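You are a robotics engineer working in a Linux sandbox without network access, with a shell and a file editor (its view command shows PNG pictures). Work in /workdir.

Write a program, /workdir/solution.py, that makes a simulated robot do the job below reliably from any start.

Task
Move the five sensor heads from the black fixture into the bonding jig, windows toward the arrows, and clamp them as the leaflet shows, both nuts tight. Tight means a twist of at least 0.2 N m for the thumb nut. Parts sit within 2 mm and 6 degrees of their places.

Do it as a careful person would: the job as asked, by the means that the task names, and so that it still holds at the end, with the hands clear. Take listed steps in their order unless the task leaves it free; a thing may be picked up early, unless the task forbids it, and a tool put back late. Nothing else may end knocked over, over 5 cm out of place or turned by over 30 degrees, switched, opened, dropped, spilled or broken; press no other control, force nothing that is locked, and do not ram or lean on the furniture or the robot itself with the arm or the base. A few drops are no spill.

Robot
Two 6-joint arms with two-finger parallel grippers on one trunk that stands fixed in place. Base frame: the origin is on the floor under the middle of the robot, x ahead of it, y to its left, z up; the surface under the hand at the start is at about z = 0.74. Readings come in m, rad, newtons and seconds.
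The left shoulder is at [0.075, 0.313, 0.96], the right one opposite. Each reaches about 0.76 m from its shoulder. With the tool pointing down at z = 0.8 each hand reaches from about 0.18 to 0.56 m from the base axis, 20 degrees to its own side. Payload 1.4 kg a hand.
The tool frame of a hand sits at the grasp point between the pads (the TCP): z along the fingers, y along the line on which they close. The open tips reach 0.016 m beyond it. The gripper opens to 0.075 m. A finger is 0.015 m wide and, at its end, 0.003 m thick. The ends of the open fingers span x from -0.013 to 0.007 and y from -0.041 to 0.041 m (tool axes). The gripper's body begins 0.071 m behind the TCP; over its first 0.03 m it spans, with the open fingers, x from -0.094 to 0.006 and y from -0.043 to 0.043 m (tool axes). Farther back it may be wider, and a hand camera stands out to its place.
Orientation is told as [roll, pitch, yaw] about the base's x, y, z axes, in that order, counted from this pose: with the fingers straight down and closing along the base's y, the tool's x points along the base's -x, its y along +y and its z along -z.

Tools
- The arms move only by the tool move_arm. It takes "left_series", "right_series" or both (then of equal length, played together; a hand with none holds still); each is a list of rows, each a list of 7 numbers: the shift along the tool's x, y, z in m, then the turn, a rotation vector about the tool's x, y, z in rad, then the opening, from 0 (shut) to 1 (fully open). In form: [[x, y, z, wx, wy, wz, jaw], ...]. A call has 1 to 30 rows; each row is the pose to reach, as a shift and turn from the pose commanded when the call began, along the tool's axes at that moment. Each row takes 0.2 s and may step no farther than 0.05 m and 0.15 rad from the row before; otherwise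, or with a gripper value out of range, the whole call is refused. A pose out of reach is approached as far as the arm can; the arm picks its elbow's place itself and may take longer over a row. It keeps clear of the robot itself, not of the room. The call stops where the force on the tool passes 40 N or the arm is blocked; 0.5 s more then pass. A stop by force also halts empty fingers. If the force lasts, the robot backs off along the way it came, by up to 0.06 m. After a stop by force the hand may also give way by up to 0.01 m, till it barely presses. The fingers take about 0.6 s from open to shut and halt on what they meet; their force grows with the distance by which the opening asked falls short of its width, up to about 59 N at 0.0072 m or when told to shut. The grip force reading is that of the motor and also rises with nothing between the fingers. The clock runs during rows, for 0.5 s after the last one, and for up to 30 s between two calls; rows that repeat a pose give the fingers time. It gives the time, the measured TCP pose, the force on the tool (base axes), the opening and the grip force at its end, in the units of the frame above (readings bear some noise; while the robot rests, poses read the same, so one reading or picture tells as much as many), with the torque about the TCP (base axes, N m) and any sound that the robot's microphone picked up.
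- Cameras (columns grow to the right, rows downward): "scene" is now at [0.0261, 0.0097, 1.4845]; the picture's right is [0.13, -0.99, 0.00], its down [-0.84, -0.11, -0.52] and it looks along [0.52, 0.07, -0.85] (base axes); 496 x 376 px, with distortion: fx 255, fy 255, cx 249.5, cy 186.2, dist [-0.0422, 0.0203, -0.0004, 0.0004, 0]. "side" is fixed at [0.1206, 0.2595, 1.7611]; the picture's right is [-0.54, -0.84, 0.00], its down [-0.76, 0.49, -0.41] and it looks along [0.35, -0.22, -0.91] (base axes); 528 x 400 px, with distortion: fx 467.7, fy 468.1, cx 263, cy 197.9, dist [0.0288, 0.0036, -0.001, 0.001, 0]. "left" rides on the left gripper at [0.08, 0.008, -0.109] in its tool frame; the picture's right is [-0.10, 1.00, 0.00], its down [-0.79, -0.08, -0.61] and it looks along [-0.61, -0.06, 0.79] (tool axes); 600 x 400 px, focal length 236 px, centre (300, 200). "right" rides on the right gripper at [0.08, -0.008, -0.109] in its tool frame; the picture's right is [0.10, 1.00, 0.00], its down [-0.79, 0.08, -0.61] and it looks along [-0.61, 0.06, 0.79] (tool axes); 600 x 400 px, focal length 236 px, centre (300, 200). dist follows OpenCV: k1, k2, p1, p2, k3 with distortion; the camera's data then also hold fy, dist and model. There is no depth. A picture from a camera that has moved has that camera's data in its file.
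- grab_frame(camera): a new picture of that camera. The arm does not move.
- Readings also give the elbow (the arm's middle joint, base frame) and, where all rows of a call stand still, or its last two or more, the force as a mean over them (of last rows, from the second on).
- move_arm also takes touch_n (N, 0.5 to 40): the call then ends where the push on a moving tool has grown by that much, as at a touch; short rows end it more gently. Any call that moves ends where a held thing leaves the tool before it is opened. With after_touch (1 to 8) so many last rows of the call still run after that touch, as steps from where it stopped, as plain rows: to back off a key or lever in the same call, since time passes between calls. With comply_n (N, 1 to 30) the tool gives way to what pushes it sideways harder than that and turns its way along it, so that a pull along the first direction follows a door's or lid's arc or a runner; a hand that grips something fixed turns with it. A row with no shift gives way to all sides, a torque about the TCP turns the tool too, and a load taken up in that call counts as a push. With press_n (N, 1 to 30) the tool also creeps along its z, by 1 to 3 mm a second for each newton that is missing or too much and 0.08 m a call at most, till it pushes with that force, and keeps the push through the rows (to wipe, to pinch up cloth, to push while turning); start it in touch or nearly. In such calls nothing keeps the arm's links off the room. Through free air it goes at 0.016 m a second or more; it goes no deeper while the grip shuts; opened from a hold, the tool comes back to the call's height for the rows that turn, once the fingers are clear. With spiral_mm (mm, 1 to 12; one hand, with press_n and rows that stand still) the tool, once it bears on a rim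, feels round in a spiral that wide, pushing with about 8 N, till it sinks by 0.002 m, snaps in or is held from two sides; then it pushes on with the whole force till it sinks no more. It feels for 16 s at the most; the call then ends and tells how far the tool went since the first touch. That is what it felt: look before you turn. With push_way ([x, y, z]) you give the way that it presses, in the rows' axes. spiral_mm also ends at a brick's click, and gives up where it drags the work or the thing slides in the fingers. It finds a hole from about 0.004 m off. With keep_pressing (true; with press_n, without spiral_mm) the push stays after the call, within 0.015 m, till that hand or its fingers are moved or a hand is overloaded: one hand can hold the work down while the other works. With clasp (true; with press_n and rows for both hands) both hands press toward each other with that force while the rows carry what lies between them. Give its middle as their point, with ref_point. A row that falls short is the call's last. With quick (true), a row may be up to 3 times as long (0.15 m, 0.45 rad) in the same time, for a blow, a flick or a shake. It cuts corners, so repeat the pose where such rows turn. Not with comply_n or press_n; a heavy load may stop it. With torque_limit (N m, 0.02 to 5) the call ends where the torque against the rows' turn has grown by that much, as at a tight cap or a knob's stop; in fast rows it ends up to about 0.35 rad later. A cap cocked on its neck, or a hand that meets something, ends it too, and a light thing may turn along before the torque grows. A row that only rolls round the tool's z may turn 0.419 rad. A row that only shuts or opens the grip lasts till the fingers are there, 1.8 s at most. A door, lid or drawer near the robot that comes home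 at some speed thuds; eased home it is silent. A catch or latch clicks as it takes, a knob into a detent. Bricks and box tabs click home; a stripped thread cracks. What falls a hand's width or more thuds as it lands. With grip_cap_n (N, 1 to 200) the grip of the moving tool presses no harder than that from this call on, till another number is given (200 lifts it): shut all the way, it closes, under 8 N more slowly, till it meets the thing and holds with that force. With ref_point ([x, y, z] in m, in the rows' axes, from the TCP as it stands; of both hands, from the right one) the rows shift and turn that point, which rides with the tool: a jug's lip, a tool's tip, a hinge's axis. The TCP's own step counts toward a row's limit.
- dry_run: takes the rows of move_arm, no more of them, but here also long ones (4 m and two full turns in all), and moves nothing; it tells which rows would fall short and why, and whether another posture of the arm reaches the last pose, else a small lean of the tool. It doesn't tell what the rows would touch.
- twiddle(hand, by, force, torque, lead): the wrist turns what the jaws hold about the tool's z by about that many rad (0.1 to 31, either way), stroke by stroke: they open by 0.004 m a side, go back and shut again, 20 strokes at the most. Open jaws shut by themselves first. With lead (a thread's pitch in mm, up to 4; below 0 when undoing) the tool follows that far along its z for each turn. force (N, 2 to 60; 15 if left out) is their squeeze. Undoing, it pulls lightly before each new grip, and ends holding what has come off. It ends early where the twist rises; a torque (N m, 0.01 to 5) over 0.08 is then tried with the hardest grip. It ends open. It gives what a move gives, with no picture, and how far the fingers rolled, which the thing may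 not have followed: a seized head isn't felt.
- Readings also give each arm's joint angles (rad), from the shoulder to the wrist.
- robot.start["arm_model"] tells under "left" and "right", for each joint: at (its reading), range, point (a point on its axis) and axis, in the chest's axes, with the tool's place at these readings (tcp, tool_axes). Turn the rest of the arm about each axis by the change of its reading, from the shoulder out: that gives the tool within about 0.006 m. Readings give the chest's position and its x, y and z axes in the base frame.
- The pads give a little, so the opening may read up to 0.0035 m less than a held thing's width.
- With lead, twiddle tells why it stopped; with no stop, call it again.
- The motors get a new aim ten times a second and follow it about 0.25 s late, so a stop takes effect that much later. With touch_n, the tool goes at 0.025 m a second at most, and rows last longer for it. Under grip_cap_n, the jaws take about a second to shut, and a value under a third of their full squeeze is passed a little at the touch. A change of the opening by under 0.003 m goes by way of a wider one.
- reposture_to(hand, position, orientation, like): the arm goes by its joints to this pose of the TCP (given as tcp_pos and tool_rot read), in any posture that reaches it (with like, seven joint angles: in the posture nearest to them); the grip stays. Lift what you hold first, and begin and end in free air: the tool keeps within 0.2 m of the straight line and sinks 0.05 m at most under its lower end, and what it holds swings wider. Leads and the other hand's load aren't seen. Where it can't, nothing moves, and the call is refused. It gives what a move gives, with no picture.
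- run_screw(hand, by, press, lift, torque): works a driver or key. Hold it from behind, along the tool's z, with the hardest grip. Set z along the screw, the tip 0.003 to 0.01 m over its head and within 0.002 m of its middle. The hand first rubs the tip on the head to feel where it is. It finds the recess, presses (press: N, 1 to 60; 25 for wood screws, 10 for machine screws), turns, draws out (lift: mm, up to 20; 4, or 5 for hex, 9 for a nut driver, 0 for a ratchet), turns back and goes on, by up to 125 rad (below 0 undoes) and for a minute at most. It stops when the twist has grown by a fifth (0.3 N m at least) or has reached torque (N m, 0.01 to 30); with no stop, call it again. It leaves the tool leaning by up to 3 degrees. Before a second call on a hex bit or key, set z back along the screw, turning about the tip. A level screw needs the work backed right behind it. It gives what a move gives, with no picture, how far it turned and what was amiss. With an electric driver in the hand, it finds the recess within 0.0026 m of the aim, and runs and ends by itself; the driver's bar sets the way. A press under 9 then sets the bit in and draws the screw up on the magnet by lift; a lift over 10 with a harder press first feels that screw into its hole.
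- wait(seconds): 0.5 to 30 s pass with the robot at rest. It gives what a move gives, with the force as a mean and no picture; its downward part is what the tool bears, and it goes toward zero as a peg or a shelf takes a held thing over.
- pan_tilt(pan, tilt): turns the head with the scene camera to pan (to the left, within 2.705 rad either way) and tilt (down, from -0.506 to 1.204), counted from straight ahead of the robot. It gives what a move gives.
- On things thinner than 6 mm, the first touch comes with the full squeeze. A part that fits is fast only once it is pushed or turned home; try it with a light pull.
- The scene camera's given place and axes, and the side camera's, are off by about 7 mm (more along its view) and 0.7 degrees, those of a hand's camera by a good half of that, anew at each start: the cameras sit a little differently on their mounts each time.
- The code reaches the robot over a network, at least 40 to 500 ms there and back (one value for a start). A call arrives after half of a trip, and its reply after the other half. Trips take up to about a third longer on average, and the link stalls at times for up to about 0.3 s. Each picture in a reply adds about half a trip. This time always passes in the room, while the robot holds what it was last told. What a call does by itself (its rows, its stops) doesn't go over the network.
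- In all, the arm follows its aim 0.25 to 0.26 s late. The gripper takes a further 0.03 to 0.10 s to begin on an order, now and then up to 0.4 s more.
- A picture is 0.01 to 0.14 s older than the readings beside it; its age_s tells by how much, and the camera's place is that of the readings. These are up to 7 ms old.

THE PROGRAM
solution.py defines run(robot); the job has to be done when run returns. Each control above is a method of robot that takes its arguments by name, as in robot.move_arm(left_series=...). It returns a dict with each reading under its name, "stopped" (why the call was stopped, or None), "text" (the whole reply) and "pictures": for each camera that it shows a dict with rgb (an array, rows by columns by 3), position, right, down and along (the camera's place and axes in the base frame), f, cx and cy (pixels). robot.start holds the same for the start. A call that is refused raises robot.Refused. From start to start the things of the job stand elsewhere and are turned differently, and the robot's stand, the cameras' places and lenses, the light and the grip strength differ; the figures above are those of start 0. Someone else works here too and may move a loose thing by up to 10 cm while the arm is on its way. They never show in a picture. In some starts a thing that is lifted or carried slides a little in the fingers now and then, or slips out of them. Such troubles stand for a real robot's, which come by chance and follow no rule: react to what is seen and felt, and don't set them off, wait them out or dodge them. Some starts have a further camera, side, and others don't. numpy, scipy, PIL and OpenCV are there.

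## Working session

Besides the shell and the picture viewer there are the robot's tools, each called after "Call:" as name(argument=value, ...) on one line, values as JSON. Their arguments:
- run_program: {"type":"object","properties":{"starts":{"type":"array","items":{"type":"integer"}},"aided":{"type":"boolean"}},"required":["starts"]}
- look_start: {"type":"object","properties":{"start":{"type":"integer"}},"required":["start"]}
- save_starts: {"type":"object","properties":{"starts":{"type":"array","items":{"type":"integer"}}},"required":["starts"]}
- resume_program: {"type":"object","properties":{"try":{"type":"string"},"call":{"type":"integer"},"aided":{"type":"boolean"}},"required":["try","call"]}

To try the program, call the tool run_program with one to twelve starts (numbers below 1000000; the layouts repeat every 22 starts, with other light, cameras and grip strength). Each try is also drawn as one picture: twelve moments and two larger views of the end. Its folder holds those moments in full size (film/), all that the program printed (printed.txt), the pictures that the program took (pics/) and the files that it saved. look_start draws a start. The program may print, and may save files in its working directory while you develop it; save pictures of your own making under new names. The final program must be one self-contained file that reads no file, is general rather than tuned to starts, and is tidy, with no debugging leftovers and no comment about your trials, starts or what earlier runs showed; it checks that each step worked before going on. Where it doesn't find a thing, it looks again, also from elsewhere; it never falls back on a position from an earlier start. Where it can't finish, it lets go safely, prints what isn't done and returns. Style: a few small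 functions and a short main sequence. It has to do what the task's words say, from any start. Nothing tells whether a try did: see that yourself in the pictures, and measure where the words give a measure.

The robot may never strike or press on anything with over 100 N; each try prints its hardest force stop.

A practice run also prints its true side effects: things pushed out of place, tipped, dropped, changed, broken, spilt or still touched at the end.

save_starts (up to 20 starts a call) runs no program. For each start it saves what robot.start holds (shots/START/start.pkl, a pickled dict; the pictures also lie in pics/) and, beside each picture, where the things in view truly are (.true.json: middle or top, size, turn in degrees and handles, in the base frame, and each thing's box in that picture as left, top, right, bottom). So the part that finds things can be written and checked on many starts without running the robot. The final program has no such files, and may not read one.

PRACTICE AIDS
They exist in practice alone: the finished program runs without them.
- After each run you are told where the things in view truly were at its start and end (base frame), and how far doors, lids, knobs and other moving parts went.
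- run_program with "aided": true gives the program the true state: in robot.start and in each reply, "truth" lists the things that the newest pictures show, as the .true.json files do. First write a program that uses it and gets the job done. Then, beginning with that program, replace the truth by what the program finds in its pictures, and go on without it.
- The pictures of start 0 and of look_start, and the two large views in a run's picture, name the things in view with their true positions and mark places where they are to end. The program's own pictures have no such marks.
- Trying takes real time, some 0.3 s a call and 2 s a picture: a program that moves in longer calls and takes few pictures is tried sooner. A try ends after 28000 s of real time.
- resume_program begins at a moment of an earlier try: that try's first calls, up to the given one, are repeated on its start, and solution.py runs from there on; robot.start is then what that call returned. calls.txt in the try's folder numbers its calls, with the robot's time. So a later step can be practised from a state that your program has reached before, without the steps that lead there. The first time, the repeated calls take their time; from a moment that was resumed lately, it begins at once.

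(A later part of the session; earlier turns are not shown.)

```bash
cd /workdir && cat src/a_geom.py src/b_vision.py
```

```text
"""Loads five sensor heads into the bonding jig and clamps them: heads, pads, bar, thumb nuts.

All places are told in the jig's frame: the origin is the middle of its plate's top, the arrows
point along -x, z is up. Poses are 4 x 4 matrices; units are m, rad, N and s.
"""
import functools
import itertools

import cv2
import numpy as np
from numpy.linalg import inv, norm
from scipy.spatial import ConvexHull
from scipy.spatial.transform import Rotation

MM, DEG = 1e-3, np.pi / 180
EX, EY, EZ = np.eye(3)
TABLE = -12 * MM


class Trouble(Exception):
    """A step did not work."""


# ---------------------------------------------------------------- geometry

def pose(shift=(0, 0, 0), turn=(0, 0, 0)):
    T = np.eye(4)
    T[:3, :3], T[:3, 3] = cv2.Rodrigues(np.array(turn, float))[0], shift
    return T


def twist(T):
    """The shift and rotation vector of a pose."""
    return np.r_[T[:3, 3], Rotation.from_matrix(T[:3, :3]).as_rotvec()]


def apply(T, points):
    return np.asarray(points) @ T[:3, :3].T + T[:3, 3]


def carried(T):
    """Turns a small motion of a frame into that of a frame that rides on it at T."""
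    R = T[:3, :3].T
    return np.block([[R, R @ np.cross(np.eye(3), T[:3, 3]).T], [0 * R, R]])


def flat(x, y, z, yaw=0.0):
    return pose((x, y, z), yaw * EZ)


def heading(T):
    return np.arctan2(T[1, 0], T[0, 0])


def tilt(T):
    return np.arctan2(np.hypot(T[0, 2], T[1, 2]), T[2, 2])


def wrapped(angle, period=2 * np.pi):
    return (angle + period / 2) % period - period / 2


def downward(yaw, lean=0.0, roll=0.0):
    """A tool that points down, leant away from its camera and rolled sideways."""
    return pose(turn=yaw * EZ) @ pose(turn=roll * EX) @ pose(turn=(np.pi - lean) * EY)


def spread(shift, turn):
    """Six tolerances from mm and degrees, each given for all axes or for x, y, z."""
    return np.r_[np.ones(3) * shift * MM, np.ones(3) * turn * DEG]

def block(length, width, low, high):
    """The corners of an upright box about the z axis."""
    return np.array(list(itertools.product((-length / 2, length / 2), (-width / 2, width / 2), (low, high))))


def solid(points):
    """The bounding planes of the convex body around some points."""
    return np.unique(ConvexHull(points).equations.round(7), axis=0)


def outside(planes, points):
    return (points @ planes[:, :3].T + planes[:, 3]).max(-1)


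def hidden(planes, eye, points, margin):
    """Which points a body, grown by margin, hides from the eye."""
    a = planes[:, :3] @ eye + planes[:, 3] - margin
    b = points @ planes[:, :3].T + planes[:, 3] - margin
    t = a / np.where(a == b, 1e-12, a - b)
    return np.where(a >= b, t, 0).max(1).clip(0) < np.where(a < b, t, 1).min(1).clip(None, 1)


# ---------------------------------------------------------------- what the things look like

BLUER, GREENER, BRIGHTER, ANY = np.array([-1., 0, 1]), np.array([-.5, 1, -.5]), np.ones(3) / 3, np.zeros(3)
EDGE, OUTLINE, CREASE = (0, 1, 1), (0, 1, 0), (0, 0, 1)


def line(a, b, faces, tint, shown, step):
    """Samples along an edge (in mm): place, direction, the normals of its two faces, the change of
    colour on its way out, and whether it shows when none, one or both of the faces do."""
    a, b = np.array(a, float), np.array(b, float)
    n = max(1, int(norm(b - a) / step))
    return [np.r_[(a + (b - a) * (k + .5) / n) * MM, (b - a) / norm(b - a), *faces, tint, shown] for k in range(n)]


def prism(corners, top, bottom=None, tint=ANY, shown=EDGE, step=2.0):
    """The edges of an upright prism on a counter-clockwise polygon; without bottom, of its top alone."""
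    ring = np.array(corners, float)
    sides = np.roll(ring, -1, 0) - ring
    normals = np.c_[sides[:, 1], -sides[:, 0], 0 * ring[:, 0]] / norm(sides, axis=1)[:, None]
    rows = []
    for a, b, n, before in zip(ring, ring + sides, normals, np.roll(normals, 1, 0)):
        rows += line([*a, top], [*b, top], (EZ, n), tint, shown, step)
        if bottom is not None:
            rows += line([*a, bottom], [*b, bottom], (-EZ, n), tint, shown, step)
            rows += line([*a, bottom], [*a, top], (before, n), tint, OUTLINE, step)
    return rows


def oblong(length, width, x=0.0, y=0.0):
    return [(x + i * length / 2, y + j * width / 2) for i, j in ((-1, -1), (1, -1), (1, 1), (-1, 1))]


def circle(radius, x=0.0, y=0.0, n=24):
    a = np.arange(n) * 2 * np.pi / n
    return np.c_[x + radius * np.cos(a), y + radius * np.sin(a)]


POCKETS = np.arange(-2, 3) * 36.0
STUDS = np.array([-108.0, 108.0])


def jig_edges():
    rows = prism(oblong(95, 269), -.6, tint=BLUER, shown=OUTLINE, step=6)
    rows += prism(oblong(35.7, 183.6), 3.5, step=6) + prism(oblong(8, 110, -40.85), 0, step=7)
    for y in POCKETS:
        rows += prism([(-31.7, y), (-21.4, y - 5.7), (-21.4, y + 5.7)], 0, tint=-BLUER, step=3)
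        for rim in oblong(27.2, 19.3, 0, y), oblong(23.2, 15.2, 0, y)[::-1]:
            rows += prism(rim, 5.85, tint=-BRIGHTER, shown=CREASE, step=6)
    for y in STUDS:
        rows += prism(circle(5.9, 0, y), 21.6, shown=CREASE) + prism(circle(2.07, 0, y, 8), 43, shown=OUTLINE)
        rows += [row for row in prism(circle(2.97, 0, y), 40, 26) if row[5] > .9]
    for x, y in oblong(75.9, 250):
        rows += prism(circle(1.85, x, y, 8), 4, tint=BRIGHTER)
    return np.array(rows)


def shaped(corners, top, bottom, tint, step=1.5):
    """The edges of a prism whose outline shows a change of tint and whose creases show any change."""
    return prism(corners, top, bottom, tint, OUTLINE, step) + prism(corners, top, None, ANY, CREASE, step)


class Kind:
    """A sort of thing: its size in mm, its edges, the turns that leave it alike, how high it is gripped."""

    def __init__(self, name, size, edges, turns, entry, grip_height=3, squeeze=4.5, likeness=.55):
        self.name, self.size, self.edges, self.likeness = name, np.array(size) * MM, np.array(edges), likeness
        self.turns, self.grip_height = np.arange(turns) * 2 * np.pi / turns, grip_height * MM
        self.headings = np.arange(-4, 5, 2) * DEG if size[0] > 100 else np.arange(0, 360 / turns, 15) * DEG
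        self.entry, self.squeeze, self.corners = entry * MM, squeeze * MM, block(*self.size[:2], 0, self.size[2])
        self.upright, self.top, self.axis, self.round = self, EZ, EY, turns > 2

    def alike(self, T):
        return [T @ pose(turn=turn * EZ) for turn in self.turns]


class Fallen(Kind):
    """A sort of part as it rests after some quarter turns about a level axis; a nut is told by its disc alone.
    Set down tipped over its edge, it falls a quarter turn back."""

    def __init__(self, upright, tint, axis, quarters):
        turn = pose(turn=quarters * np.pi / 2 * axis)
        size = np.abs(apply(turn, upright.size / MM - upright.round * 4.4 * EZ))
        edges, turns = shaped(oblong(*size[:2]), size[2] - .2, .2, tint), 1 + (upright is BAR)
        if upright.round:
            ring, turns = circle(12.32, n=40), 8 if quarters == 2 else 1
            edges = np.array(shaped(ring, 4.8, -4.8, tint) + [row for row in prism(ring, 0, -4.8, ANY, CREASE) if row[8] < 0])
            edges[:, :12] = apply(turn, edges[:, :12].reshape(-1, 3)).reshape(-1, 12)
            edges[:, 2] += size[2] / 2 * MM
        super().__init__(upright.name, size, edges, turns, 0, np.clip(size[2] - 9, 3, 9), likeness=.45)
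        self.upright, self.axis, self.top, self.headings = upright, axis, apply(turn, EZ).round(), (0,)
        edge = np.cross(EZ, axis) * self.size / 2
        self.tipped = pose(edge, -axis * (np.arctan2(norm(edge), self.size[2] / 2) + 20 * DEG)) @ pose(-edge)


JIG_EDGES = jig_edges()
JIG_BLOCKS = [block(96, 270, -12, 0) * MM, block(36, 184, 0, 4) * MM,
              *((block(w, w, 0, top) + (0, y, 0)) * MM for y in STUDS for w, top in ((12, 22), (6, 43)))]
FIXTURE_EDGES = np.array(prism(oblong(70, 200), 22, -12, BRIGHTER, OUTLINE, 4))
FIXTURE_BLOCKS = [block(70, 200, -12, 22) * MM, block(40, 230, -12, 0) * MM]
WINDOW = prism(oblong(8.5, 7.9, -3.97), 10.4, tint=BRIGHTER, step=1)
LABEL = prism(oblong(6.2, 5.4, 5.7, -2.6), 10, tint=BRIGHTER, step=1.3)
HEAD_TOP = np.array(prism(oblong(21.1, 13.05), 10, step=1.5) + WINDOW + LABEL)
HEAD = Kind("sensor head", (21, 13, 10), prism(oblong(21.1, 13.05), 10, shown=OUTLINE, step=1.5) + WINDOW + LABEL, 1, 2, 4.2)
PAD = Kind("pressure pad", (26, 18, 11), shaped(oblong(25.94, 17.98), 10.8, .2, BLUER), 2, 4)
BAR = Kind("clamp bar", (240, 18, 11), shaped(oblong(240.1, 18), 10.73, .45, -GREENER, 3) +
           [row for x in STUDS for row in prism(circle(3.45, x, 0, 16), 10.73, tint=BRIGHTER)], 2, 22.2, 3, 9)
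BAR_MARKS = np.array([row for row in prism(oblong(240.1, 18), 10.73, .45, step=1.5) if abs(row[4]) > .9] +
                     [row for x in STUDS for row in prism(circle(3.45, x, 0), 10.73)])
NUT = Kind("thumb nut", (24.6, 24.6, 14), shaped(circle(12.32, n=40), 13.8, 4.2, BLUER) +
           prism(circle(3.2, n=12), 13.8, tint=BRIGHTER), 24, 5, 4, 6, .38)
LIES = (EX, 1), (EX, 2), (EY, 1), (EY, 2)
FALLEN = {kind: [Fallen(kind, tint, *lie) for lie in lies] for kind, tint, lies in
          ((HEAD, ANY, LIES[:3]), (PAD, BLUER, LIES[:3]), (BAR, -GREENER, LIES[:1]), (NUT, BLUER, LIES[2:]))}


# ---------------------------------------------------------------- pictures

class Picture:
    """A camera's picture, with the camera's pose and the bodies that stand in its view."""

    def __init__(self, data, camera, screens=()):
        self.rgb = data["rgb"].astype(np.float32)
        self.camera, self.screens = camera, list(screens)
        self.focal = np.array([data["f"], data.get("fy", data["f"])])
        self.centre = np.array([data["cx"], data["cy"]])
        self.lens = data.get("dist", np.zeros(5))

    def project(self, points):
        """The pixels of points, and which of them lie in the picture."""
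        c = apply(inv(self.camera), points)
        x, y = np.moveaxis(c[..., :2] / np.maximum(c[..., 2:], 1e-3), -1, 0).clip(-2, 2)
        k1, k2, p1, p2, k3 = self.lens
        r = x * x + y * y
        g = 1 + r * (k1 + r * (k2 + r * k3))
        px = np.stack([x * g + 2 * p1 * x * y + p2 * (r + 2 * x * x),
                       y * g + 2 * p2 * x * y + p1 * (r + 2 * y * y)], -1) * self.focal + self.centre
        return px, (px > 3).all(-1) & (px < np.array(self.rgb.shape[1::-1]) - 4).all(-1)

    def displaced(self, point, shift, leeway):
        """The likeliest motion of a point that shifts its pixel; leeway holds the ways it may go, as columns."""
        goal, way = self.project(point)[0] + shift, np.zeros(3)
        for _ in range(2):
            px = self.project(point + leeway @ way)[0]
            J = (self.project(point + leeway @ way + leeway.T / 10)[0] - px).T * 10
            way = np.linalg.lstsq(J, goal - px + J @ way)[0]
        return leeway @ way

    def colours(self, px):
        px = px.astype(np.float32)
        return cv2.remap(self.rgb, px[..., 0], px[..., 1], cv2.INTER_CUBIC).clip(0, 255)

    def showing(self, edges, T, margin):
        """The edge samples of a thing at T that the camera can see."""
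        eye, points = self.camera[:3, 3], apply(T, edges[:, :3])
        back = apply(inv(T), eye) - edges[:, :3]
        faces = ((back * edges[:, 6:9]).sum(1) > 0).astype(int) + ((back * edges[:, 9:12]).sum(1) > 0)
        keep = (edges[np.arange(len(edges)), 15 + faces] > 0) & self.project(points)[1]
        for planes in self.screens:
            keep &= ~hidden(planes, eye, points, margin)
        return edges[keep]

    def normals(self, edges, T):
        """The pixels of edge samples, and the way out across the edge at each."""
        px, ahead, out = (self.project(apply(T, edges[:, :3] + 1e-4 * d))[0]
                          for d in (0, edges[:, 3:6], edges[:, 9:12]))
        normal = (ahead - px)[:, ::-1] * (1, -1) / (norm(ahead - px, axis=1)[:, None] + 1e-12)
        return px, normal * np.where((normal * (out - px)).sum(1) < 0, -1, 1)[:, None]

    def find_edges(self, edges, T, reach):
        """For each sample: its normal in the picture, the nearest fitting edge along it, and if there is one."""
        px, normal = self.normals(edges, T)
        along, s = normal[:, ::-1] * (1, -1), np.arange(-reach - 1, reach + 1.1, .5)
        grid = px[:, None] + s[:, None] * normal[:, None]
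        profile = np.mean([self.colours(grid + k * along[:, None]) for k in (-1, 0, 1)], 0)
        rise = norm(profile[:, 2:] - profile[:, :-2], axis=2)
        shade = np.log(profile + 12)
        tinted = ((shade[:, 2:] - shade[:, :-2]) * edges[:, None, 12:15]).sum(2) > .025
        tinted |= ~edges[:, 12:15].any(1)[:, None]
        a, b, c = rise[:, :-2], rise[:, 1:-1], rise[:, 2:]
        score = np.sqrt(b) * ((b >= a) & (b > c) & (b > 6) & tinted[:, 1:-1]) * np.exp(-(s[2:-2] / reach) ** 2)
        offset = s[2:-2] + .25 * (a - c) / np.minimum(a - 2 * b + c, -1e-6)
        found = px + offset[np.arange(len(px)), score.argmax(1)][:, None] * normal
        bold = edges[:, 12:15].any(1) & (edges[:, 16] > 0)
        return normal, found, (score.max(1) > 0) & (bold | (reach < 4.5))

    def misses(self, edges, T, normal, found, good):
        """For each sample: by how many pixels it misses its edge, if it has one, and how that changes with T."""
        miss = ((self.project(apply(T, edges[:, :3]))[0] - found) * normal).sum(1)
        M = inv(self.camera) @ T
        c = apply(M, edges[:, :3])
        g = np.c_[normal, -(normal * c[:, :2]).sum(1) / c[:, 2]] @ M[:3, :3] * self.focal[0] / c[:, 2:]
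        return np.c_[miss, good, g, np.cross(edges[:, :3], g)]

    def fit(self, edges, guess, doubt, reaches=(6, 3, 2, 1.5), about=np.eye(4), start=None, others=()):
        """The pose at which a thing's edges match this picture and some others, and which samples do. The guess
        is good to within doubt, which is told for a frame that rides on the thing at about."""
        T, trust = guess if start is None else start, carried(about).T @ np.diag(doubt ** -2) @ carried(about)
        for reach in reaches:
            views = [(picture, picture.showing(edges, T, MM)) for picture in (self, *others)]
            if min(len(seen) for _, seen in views) < 10:
                return guess, np.zeros(1, bool)
            views = [(picture, seen, picture.find_edges(seen, T, reach)) for picture, seen in views]
            for _ in range(4):
                rows = np.vstack([picture.misses(seen, T, *found) for picture, seen, found in views])
                miss, good, J, scale = rows[:, 0], rows[:, 1] > 0, rows[:, 2:], reach / 3
                w = good / (scale * (1 + (miss / scale) ** 2)) ** 2
                step = np.linalg.solve(J.T @ (J * w[:, None]) + trust, J.T @ (w * miss) + trust @ twist(inv(guess) @ T))
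                T = T @ pose(-step[:3], -step[3:])
        return T, good & (np.abs(miss) < .7)

    def search(self, edges, guesses, span, leeway):
        """Slides each guess over the picture, up to span m, to where its edges meet the strongest ones."""
        shade = cv2.GaussianBlur(np.sqrt(self.rgb), (0, 0), .7)
        dx, dy = (cv2.Sobel(shade, cv2.CV_32F, *order) / 8 for order in ((1, 0), (0, 1)))
        r = 1 + int(span * self.focal[0] / norm(guesses[0][:3, 3] - self.camera[:3, 3]))
        maps, found = {}, []
        for T in guesses:
            seen = self.showing(edges, T, 0)
            if len(seen) < 10:
                continue
            px, normal = self.normals(seen, T)
            score = np.zeros((2 * r + 1, 2 * r + 1), np.float32)
            for (u, v), k, tint in zip(px.round().astype(int), np.arctan2(*normal.T[::-1]) * 8 / np.pi, seen[:, 12:15]):
                key = (round(k) % 16, *tint)
                if key not in maps:
                    a = key[0] * np.pi / 8
                    across, along = dx * np.cos(a) + dy * np.sin(a), dy * np.cos(a) - dx * np.sin(a)
                    rise = norm(across, axis=2) * (across @ tint >= 0) - norm(along, axis=2)
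                    maps[key] = np.pad(cv2.dilate(rise.clip(0, .5).astype(np.float32), None), r)
                score += maps[key][v:v + 2 * r + 1, u:u + 2 * r + 1]
            score = cv2.GaussianBlur(score, (0, 0), .8)
            shift = np.array(np.unravel_index(score.argmax(), score.shape))[::-1] - r
            moved = self.displaced(apply(T, seen[:, :3]).mean(0), shift, T[:3, :3] @ leeway)
            found.append((score.max() / len(seen), T, pose(moved) @ T))
        return [item[1:] for item in sorted(found, key=lambda item: -item[0])]

    def contrast(self, edges, T):
        """How much the colour changes across some edges; the near ones count more."""
        seen = self.showing(edges, T, MM)
        if len(seen) < 3:
            return 0
        px, normal = self.normals(seen, T)
        inner, outer = np.sqrt(self.colours(np.stack([px - normal, px + normal])))
        nearness = 1 / norm(apply(T, seen[:, :3]) - self.camera[:3, 3], axis=1)
        return np.average(norm(outer - inner, axis=1).clip(0, 1), weights=nearness)

    def mottling(self, kind, T, normal):
        """How much the brightness varies over one face of a part; of a nut, round its hole."""
        grid = np.stack(np.meshgrid(*[np.linspace(-1, 1, 9)] * 3), -1) * (kind.size / 2 - 1.8 * MM) * (normal == 0)
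        if kind.upright.round:
            grid = grid[np.abs(norm(grid, axis=-1) - 7.5 * MM) < 2.4 * MM]
        px = self.project(apply(T, grid.reshape(1, -1, 3) + (normal + EZ) * kind.size / 2))[0]
        return (np.log(self.colours(px) + 12) @ BRIGHTER).std()

    def find(self, kind, guesses, span, doubt, about=np.eye(4)):
        """The pose of a part that lies within span of one of some guesses, and the share of its edges that fit."""
        starts = self.search(kind.edges, guesses, span, about[:3, :3] * doubt[:3])[:8]
        if kind is BAR and starts:
            guess, T = starts[0]
            T = self.fit(kind.edges, guess, doubt, (3, 2, 1.5), about, T)[0]
            T = T @ pose((inv(T) @ guess)[0, 3] * EX)
            x = max(np.arange(-2 * span, 2 * span, .4 * MM),
                    key=lambda x: self.contrast(BAR_MARKS, T @ pose(x * EX)) - .03 * (x / span) ** 2)
            starts = [(guess @ pose(x * EX), T @ pose(x * EX))]
        fits = [self.fit(kind.edges, guess, doubt, (3, 2, 1.5, 1.5), about, T) for guess, T in starts]
        if kind is HEAD:
            fits = sorted(fits, key=lambda fit: self.fit(HEAD_TOP, fit[0], doubt / 100, (1.5,))[1].mean())[-1:]
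        return max(((T, matched.mean()) for T, matched in fits), key=lambda fit: fit[1], default=(guesses[0], 0))
```

```bash
cd /workdir && cat src/c_arm.py src/d_cal.py
```

```text
# ---------------------------------------------------------------- the arms

LINKS = [(0, 0, 0), (.02, 0, 0), (0, 0, .264), (-.06, 0, .245), (0, 0, .074), (0, 0, 0)]
AXES = np.array([EZ, EY, EY, EY, EX, EZ])
REACH = np.array([.044, 0, .16635])
LOWEST, HIGHEST = np.array([-2, -1.5, .58, -1.52, -1.5, -2.04]), np.array([2, 2, 3, 1.52, 1.5, 2.04])
SHOULDER = np.eye(6)[1]
BIAS = np.array([0, -6, -5, 0, -2, 0]) * 1e-3
FRICTION = np.array([8, 0, 16, 17, 14, 16]) * 1e-3
STICTION = np.array([15, 44, 25, 24, 22, 23]) * 1e-3
FINE = np.array([1.5, 1.5, 1.5, .9, .9, 2]) * 1e-3
PLAY = np.array([2.6, .5, .7, .3, 1.6, 1.3]) * 1e-3
ERRORS = np.r_[[.01, .01, .01, .06, .05, .03], [.03] * 6, spread(1, .7), spread(np.array([15, 15, 3]), np.array([.3, .3, 1.5]))]


def forward(q):
    """The tool's pose at joint angles q, and how it moves (in its own axes) with each joint."""
    T, joints = np.eye(4), []
    for link, axis, angle in zip(LINKS, AXES, q):
        T = T @ pose(link, axis * angle)
        joints.append(np.r_[T[:3, 3], T[:3, :3] @ axis])
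    T = T @ pose(REACH)
    places, axes = np.hsplit(np.array(joints), 2)
    return T, np.hstack([np.cross(axes, T[:3, 3] - places) @ T[:3, :3], axes @ T[:3, :3]]).T


def backward(T):
    """The joint angles of a tool pose, elbow up; out of reach, the arm is stretched toward it."""
    x, y, z = T[:3, 3] - T[:3, :3] @ REACH
    yaw = np.arctan2(y, x)
    M = flat(0, 0, 0, -yaw) @ T
    pitch = np.arctan2(M[0, 2], M[2, 2]) % (2 * np.pi)
    out, up = np.hypot(x, y) - .02 - .074 * np.sin(pitch), z - .074 * np.cos(pitch)
    upper, fore, crook = .264, np.hypot(.06, .245), np.arctan2(.06, .245)
    bend = np.arccos(np.clip((out ** 2 + up ** 2 - upper ** 2 - fore ** 2) / (2 * upper * fore), -1, 1))
    bend = max(bend, LOWEST[2] + .04 - crook)
    shoulder = np.arctan2(out, up) - np.arctan2(fore * np.sin(bend), upper + fore * np.cos(bend))
    elbow = bend + crook
    return np.array([yaw, shoulder, elbow, pitch - shoulder - elbow, -np.arcsin(M[1, 2]), np.arctan2(M[1, 0], M[1, 1])])


def friction(q):
    """How far each joint trails its command; the shoulder does so the more, the farther the arm reaches."""
    return FRICTION + SHOULDER * .064 * np.hypot(*forward(q)[0][:2, 3])


def levers(q):
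    """How far the weight of the hand hangs out from each joint."""
    T, J = forward(q)
    return -(T[:3, :3] @ (carried(pose((-.03, 0, -.1))) @ J)[:3])[2]


OPEN = .075
TIP = np.array([7, 0, 15.5]) * MM
FINGER = np.array([(x, y, z) for z, back, thick in ((16, -4, 3), (0, -20, 7), (-22, -45, 15), (-60, -94, 26))
                   for x in (back, 7) for y in (0, thick)]) * MM
PALM = np.array(list(itertools.product((-94, 7), (-50, 50), (-62, -130)))) * MM
CAMERA = block(24, 24, -24, 0) * MM


def tap(step):
    """How far beyond its friction a joint is tapped to move it by step."""
    return step + np.sqrt(step * .006)


def camera_pose(data):
    axes = Rotation.from_matrix(np.array([data["right"], data["down"], data["along"]]).T)
    return pose(data["position"], axes.as_rotvec())


def fingers(gap):
    return [(FINGER + (0, gap / 2, 0)) * (1, side, 1) for side in (-1, 1)]


class Arm:
    """An arm with its hand camera. It learns from pictures of the jig where its tool truly is."""

    def __init__(self, robot, side):
        self.robot, self.side, self.sign = robot, side, 1 if side == "left" else -1
        self.base = pose((.06, .3 * self.sign, .96))
        self.root, self.errors, self.fix, self.views = self.base, np.zeros(len(ERRORS)), np.eye(4), []
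        self.other, self.held, self.grip, self.fixed, self.rest = None, None, None, False, None
        self.jaw, self.command, self.astray, self.mishaps = OPEN, None, True, 0
        self.stiction = np.outer((1, 1), STICTION)
        self.read(robot.start)
        self.mount = inv(self.base @ forward(self.q)[0]) @ camera_pose(robot.start["pictures"][side])

    def read(self, reply):
        """Takes over a reply's readings; the tool's pose adds digits to the joint angles."""
        a = np.array(reply[self.side + "_joint angles"])
        q = np.array([-self.sign * a[0], a[1], a[3], a[4], -self.sign * (a[5] - np.pi / 2), -self.sign * a[6]])
        turn = Rotation.from_euler("xyz", reply[self.side + "_tool_rot"]).as_rotvec()
        T, J = forward(q)
        miss = twist(inv(self.base @ T) @ pose(reply[self.side + "_tcp_pos"], turn) @ downward(0))
        w = np.array([5, 5, 5, 1, 1, 1.])
        self.q = q + np.linalg.lstsq(np.vstack([J * w[:, None], np.eye(6)]), np.r_[w * miss, np.zeros(6)])[0]
        push = 0 if self.command is None else self.command - self.q - BIAS
        self.link = self.q - PLAY * np.clip(push / friction(self.q), -1, 1)
        self.gap, self.torque = reply[self.side + "_finger_gap"], reply[self.side + "_wrist_torque"][2]
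        self.stopped = reply["stopped"] or ("out of reach" in reply["text"] and "out of reach")

    # where the tool is

    def model(self, link):
        """The tool's true pose, and how it changes with the joints and with the arm's errors."""
        offset, sag, hand, stand = self.errors.reshape(4, 6)
        lever, X = levers(link), pose(hand[:3], hand[3:])
        T, J = forward(link + offset + sag * lever)
        J = carried(X) @ J
        return self.root @ pose(stand[:3], stand[3:]) @ T @ X, J, np.hstack([J, J * lever, np.eye(6), carried(T @ X)])

    def learn(self, tool):
        """Fits the arm's errors to one more pose at which the tool was seen."""
        if all(np.abs(self.link - link).max() > .05 for link, _ in self.views):
            self.views.append((self.link, tool))
            w = 1 / spread(.7, .2)
            for _ in range(2):
                A, b = [np.diag(1 / ERRORS)], [-self.errors / ERRORS]
                for link, seen in self.views:
                    T, _, change = self.model(link)
                    A.append(change * w[:, None])
                    b.append(twist(inv(T) @ seen) * w)
                self.errors += np.linalg.lstsq(np.vstack(A), np.concatenate(b))[0]

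    @property
    def tool(self):
        return self.fix @ self.model(self.link)[0]

    def joints(self, T):
        """The joint angles that put the tool at T."""
        offset, sag, hand, stand = self.errors.reshape(4, 6)
        q = backward(inv(self.fix @ self.root @ pose(stand[:3], stand[3:])) @ T @ inv(pose(hand[:3], hand[3:])))
        return q - offset - sag * levers(q)

    def room(self, T):
        """How far each joint is from its limits with the tool at T. The first one's room also ends where
        the arm nears the trunk, or its camera the robot's stand."""
        offset, _, hand, stand = self.errors.reshape(4, 6)
        T = inv(self.root @ pose(stand[:3], stand[3:])) @ T @ pose(-hand[:3], -hand[3:])
        q, (x, _, z) = backward(T) - offset * (1, 1, 0, 1, 1, 1), (self.base @ T @ self.mount)[:3, 3]
        return np.r_[min(1.12 + self.sign * q[0], 10 * max(x - .205, z - .885)), np.minimum(q - LOWEST, HIGHEST - q)[1:]]

    def grab(self):
        return self.robot.grab_frame(camera=self.side)["pictures"][self.side]

    def picture(self, data, bodies=()):
        hand = [solid(apply(self.tool, points)) for points in (*fingers(self.gap), PALM)]
        return Picture(data, self.tool @ self.mount, [*hand, *map(solid, bodies)])

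    # moving

    def send(self, commands, jaw=None, after=0, hold=2):
        """Commands the joints through a series of angles, and the jaws to a new gap after some of them."""
        series = [np.r_[self.command, self.jaw]]
        for k, q in enumerate(np.clip(commands, LOWEST, HIGHEST)):
            before, gap = series[-1][:6], self.jaw if jaw is None or k < after else jaw
            step = twist(inv(forward(before)[0]) @ forward(q)[0])
            rows = max(norm(step[:3]) / .046, norm(step[3:]) / .14, np.abs(q - before).max() / .15)
            series += [np.r_[row, gap] for row in np.linspace(before, q, 2 + int(rows))[1:]]
        series = series[1:] + series[-1:] * hold
        for part in np.array_split(series, 1 + len(series) // 22):
            origin = inv(forward(self.command)[0])
            rows = [[*twist(origin @ forward(row[:6])[0]).tolist(), min(1.0, float(row[6]) / OPEN)] for row in part]
            reply = self.robot.move_arm(**{self.side + "_series": rows})
            self.command, self.jaw = part[-1, :6], part[-1, 6]
            self.read(reply)
            if self.stopped:
                self.halt()

    def halt(self):
        """Gives up a step after a stop, which changes what both arms are commanded to."""
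        self.command, self.rest = self.q, self.q.copy()
        self.astray = self.other.astray = True
        raise Trouble(f"the {self.side} arm stopped: {self.stopped}")

    def follow(self, path, **options):
        """Takes the joints through a series of angles, leading each by its friction."""
        way = np.clip(np.diff([self.q, *path], axis=0) / .002, -1, 1)
        self.send(path + BIAS + way * [friction(q) for q in path], **options)
        self.rest = self.link + BIAS

    def line(self, start, end, step):
        """Joint angles that take the tool from start to end, round the shoulder and turning about the upright."""
        ends = []
        for T in start, end:
            x, y, z = T[:3, 3] - self.root[:3, 3]
            yaw, roll, pitch = Rotation.from_matrix(T[:3, :3] @ downward(0)[:3, :3]).as_euler("ZXY")
            bearing = np.arctan2(y, x)
            ends.append(np.array([np.hypot(x, y), z, bearing, wrapped(yaw - bearing), roll, -pitch]))
        n = 1 + int((np.abs(ends[1] - ends[0]) * (1, 1, .5, .3, .3, .3)).max() / step)
        return [self.joints(pose(self.root[:3, 3] + (r * np.cos(bearing), r * np.sin(bearing), z)) @
                            downward(bearing + yaw, lean, roll))
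                for r, z, bearing, yaw, roll, lean in np.linspace(*ends, n + 1)[1:]]

    def slide(self, T, step):
        self.follow(self.line(self.tool, T, step))

    def travel(self, T, height=.09, jaw=None):
        """Goes to T by way of a height that clears all on the table; only there do the jaws change."""
        stops = [self.tool, *(pose((0, 0, max(0, height - X[2, 3]))) @ X for X in (self.tool, T)), T]
        up, over, down = (self.line(a, b, step) for a, b, step in zip(stops, stops[1:], (.02, .035, .012)))
        self.follow(up + over + down, jaw=jaw, after=len(up) + 1, hold=3)

    def repost(self, T):
        """Goes to a pose of the readings by the joints, which also settles what is commanded."""
        q = self.command = backward(inv(self.base) @ T)
        like = [-self.sign * q[0], q[1], 0, q[2], q[3], np.pi / 2 - self.sign * q[4], -self.sign * q[5]]
        turn = Rotation.from_matrix((T @ inv(downward(0)))[:3, :3]).as_euler("xyz")
        for _ in range(3):
            self.read(self.robot.reposture_to(hand=self.side, position=T[:3, 3].tolist(), orientation=turn.tolist(),
                                              like=list(map(float, like))))
            self.astray = bool(self.stopped)
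            if not self.astray:
                return
            self.other.astray = True
        self.halt()

    def park(self):
        """Goes out of the scene camera's view."""
        parking = pose((.19, .55 * self.sign, .96)) @ downward(self.sign * 1.0)
        if self.command is not None and norm(self.base @ forward(self.q)[0] - parking) > .2:
            self.travel(self.root @ inv(self.base) @ parking)
        if self.astray:
            self.repost(parking)

    def swing(self, link, height):
        """The joint angles at which the shoulder alone has brought the tool to some height."""
        for _ in range(3):
            T, J, _ = self.model(link)
            link = link + SHOULDER * (height - (self.fix @ T)[2, 3]) / (T[2, :3] @ J[:3, 1])
        return link

    def sink(self, depth, command=None):
        """Lowers or lifts the tool slowly by the shoulder alone, which keeps it true to its arc.
        It starts from rest, or goes on from a command that already leads the shoulder."""
        step = self.swing(self.link, self.tool[2, 3] - depth)[1] - self.link[1]
        if command is None:
            command = self.rest + np.sign(step) * friction(self.q) * SHOULDER
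        self.send(np.linspace(command, command + step * SHOULDER, 2 + int(abs(step) / .007))[1:])
        self.rest[1] = self.link[1] + BIAS[1]

    def sink_to(self, height):
        """Lowers the tool nearly to some height, and in short steps the rest of the way."""
        self.sink(self.tool[2, 3] - height - MM)
        for _ in range(5):
            if self.tool[2, 3] - height > 1.2 * MM:
                self.sink(min(self.tool[2, 3] - height, 2.5 * MM), self.command)

    def lift(self, height):
        """Lifts the tool by about some height, or more."""
        goal = self.tool[2, 3] + height
        self.sink(-height)
        for _ in range(2):
            if goal - self.tool[2, 3] > 2.5 * MM:
                self.sink(self.tool[2, 3] - goal, self.command)

    def bear(self, depth):
        """Lowers the tool by depth, and on by enough to be sure that it bears on what lies there."""
        self.sink(depth + 9 * friction(self.q)[1] ** 2)

    def set_gap(self, gap):
        """Eases off any push, then opens or shuts the jaws."""
        self.send([self.rest] * 4, jaw=gap, after=3, hold=4)

    def correction(self, goal, tolerance, about):
        """The joint steps after which the shoulder alone takes the tool to goal, by the wrist alone where that
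        will do, and by how many tolerances it would miss now. These are for a frame that rides on the tool."""
        T, J, _ = self.model(self.swing(self.link, goal[2, 3]))
        W = carried(about) / tolerance[:, None]
        miss, J = W @ twist(inv(self.fix @ T) @ goal), W @ J
        for moved in (0, 1, 0, 1, 1, 1), (1, 1, 0, 1, 1, 1):
            step = np.linalg.solve((J * moved).T @ (J * moved) + np.eye(6) / .3 ** 2, (J * moved).T @ miss)
            if norm(miss - J @ step) < .75:
                break
        return step * (1 - SHOULDER), norm(miss)

    def nudge(self, step, taps=2):
        """Moves some joints by a small step, in short taps that just break their friction."""
        goal = self.link + step
        for least in (FINE, *[2 * FINE] * (taps - 1)):
            before = self.link
            way = np.sign(goal - before) * (np.abs(goal - before) > least) * (np.abs(step) > FINE)
            if not way.any():
                break
            miss, side = (goal - before) * way, ((way > 0).astype(int), np.arange(6))
            start = np.where(way, before + BIAS, self.rest)
            self.send(start + way * np.array([self.stiction[side] + tap(miss), miss]), hold=0)
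            self.rest = np.where(way, self.link + BIAS, self.rest)
            self.stiction[side] += np.clip(tap(miss) - tap((way * (self.link - before)).clip(0)), -.006, .006) / 2
# ---------------------------------------------------------------- calibration

def viewpoint(arm, target, turn=0.0, lean=.2, distance=.2, above=.12):
    """A tool pose from which the camera sees target beside the fingers, turned from straight out; where the arm
    lacks room for that, leant more or less. The hand stays higher than the studs and nuts."""
    def tool(turn, lean, distance):
        T = downward(np.arctan2(y, x) + turn, lean)
        sight = (T @ arm.mount)[:3, :3] @ (0, -above - .12, 1)
        T[:3, 3] = target - apply(T, arm.mount[:3, 3]) - sight * distance
        T[:3, 3] += sight * max(0, 60 * MM - apply(T, np.vstack([*fingers(OPEN), PALM]))[:, 2].min()) / sight[2]
        return T

    x, y = np.asarray(target[:2]) - arm.root[:2, 3]
    ways = np.linspace((turn, lean, distance), [(turn / 3, .8, distance + .08), (0, -.2, distance + .08)], 12)
    return max((tool(*way) for way in ways.reshape(-1, 3)), key=lambda T: min(arm.room(T).min(), .12))


def find_fingertips(arm, shots):
    """Corrects the camera's place on the hand by where the open fingers end in its pictures."""
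    grey = np.max([shot["rgb"][140:230, 190:410] for shot in shots], axis=(0, 3)).astype(float)
    tips = []
    for k, half in enumerate(np.hsplit(cv2.resize(grey, None, fx=4, fy=4, interpolation=cv2.INTER_CUBIC), 2)):
        level = .45 * np.percentile(half[:60], 25) + .55 * np.percentile(half[-60:], 10)
        labels = cv2.connectedComponents((half < level).astype(np.uint8))[1]
        v, u = np.nonzero(labels == np.bincount(labels[-1])[1:].argmax() + 1)
        tips.append(((u[v < v.min() + 8].mean() + .5) / 4 + 189.5 + 110 * k, v.min() / 4 + 139.5))
    rays = np.c_[(np.array(tips) - (shots[0]["cx"], shots[0]["cy"])) / shots[0]["f"], (1, 1)] @ arm.mount[:3, :3].T
    depths = np.linalg.lstsq((rays * [[-1], [1]]).T, (arm.gap + 4 * MM) * EY)[0]
    arm.mount[:3, 3] = TIP - depths @ rays / 2


def calibrate(arm):
    """Looks at the jig from several sides, to learn where the fingers and the camera truly are."""
    tour = []
    for turn, lean, distance in ((-.4, .3, .26), (-.9, .2, .2), (-.4, .6, .2), (0, .15, .19), (.5, .5, .21), (1.1, .3, .2)):
        arm.travel(viewpoint(arm, np.zeros(3), -arm.sign * turn, lean, distance), jaw=OPEN)
        tour.append((arm.link, arm.grab()))
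    find_fingertips(arm, [shot for _, shot in tour])
    for arm.link, shot in tour:
        picture, fits = arm.picture(shot), []
        for a, b in itertools.product(range(-2, 3) if len(arm.views) < 2 else (-.5, 0, .5), repeat=2):
            guess = picture.camera @ pose(turn=(a * .05, b * .05, 0)) @ inv(picture.camera)
            fits.append(picture.fit(JIG_EDGES, guess, spread(20, 6), (12, 12, 8, 4, 2, 1.5)))
        jig, matched = max(fits, key=lambda fit: fit[1].sum())
        if matched.mean() > .65:
            arm.learn(inv(jig) @ arm.tool)
    if len(arm.views) < 4:
        raise Trouble(f"the {arm.side} camera does not find the jig")
```

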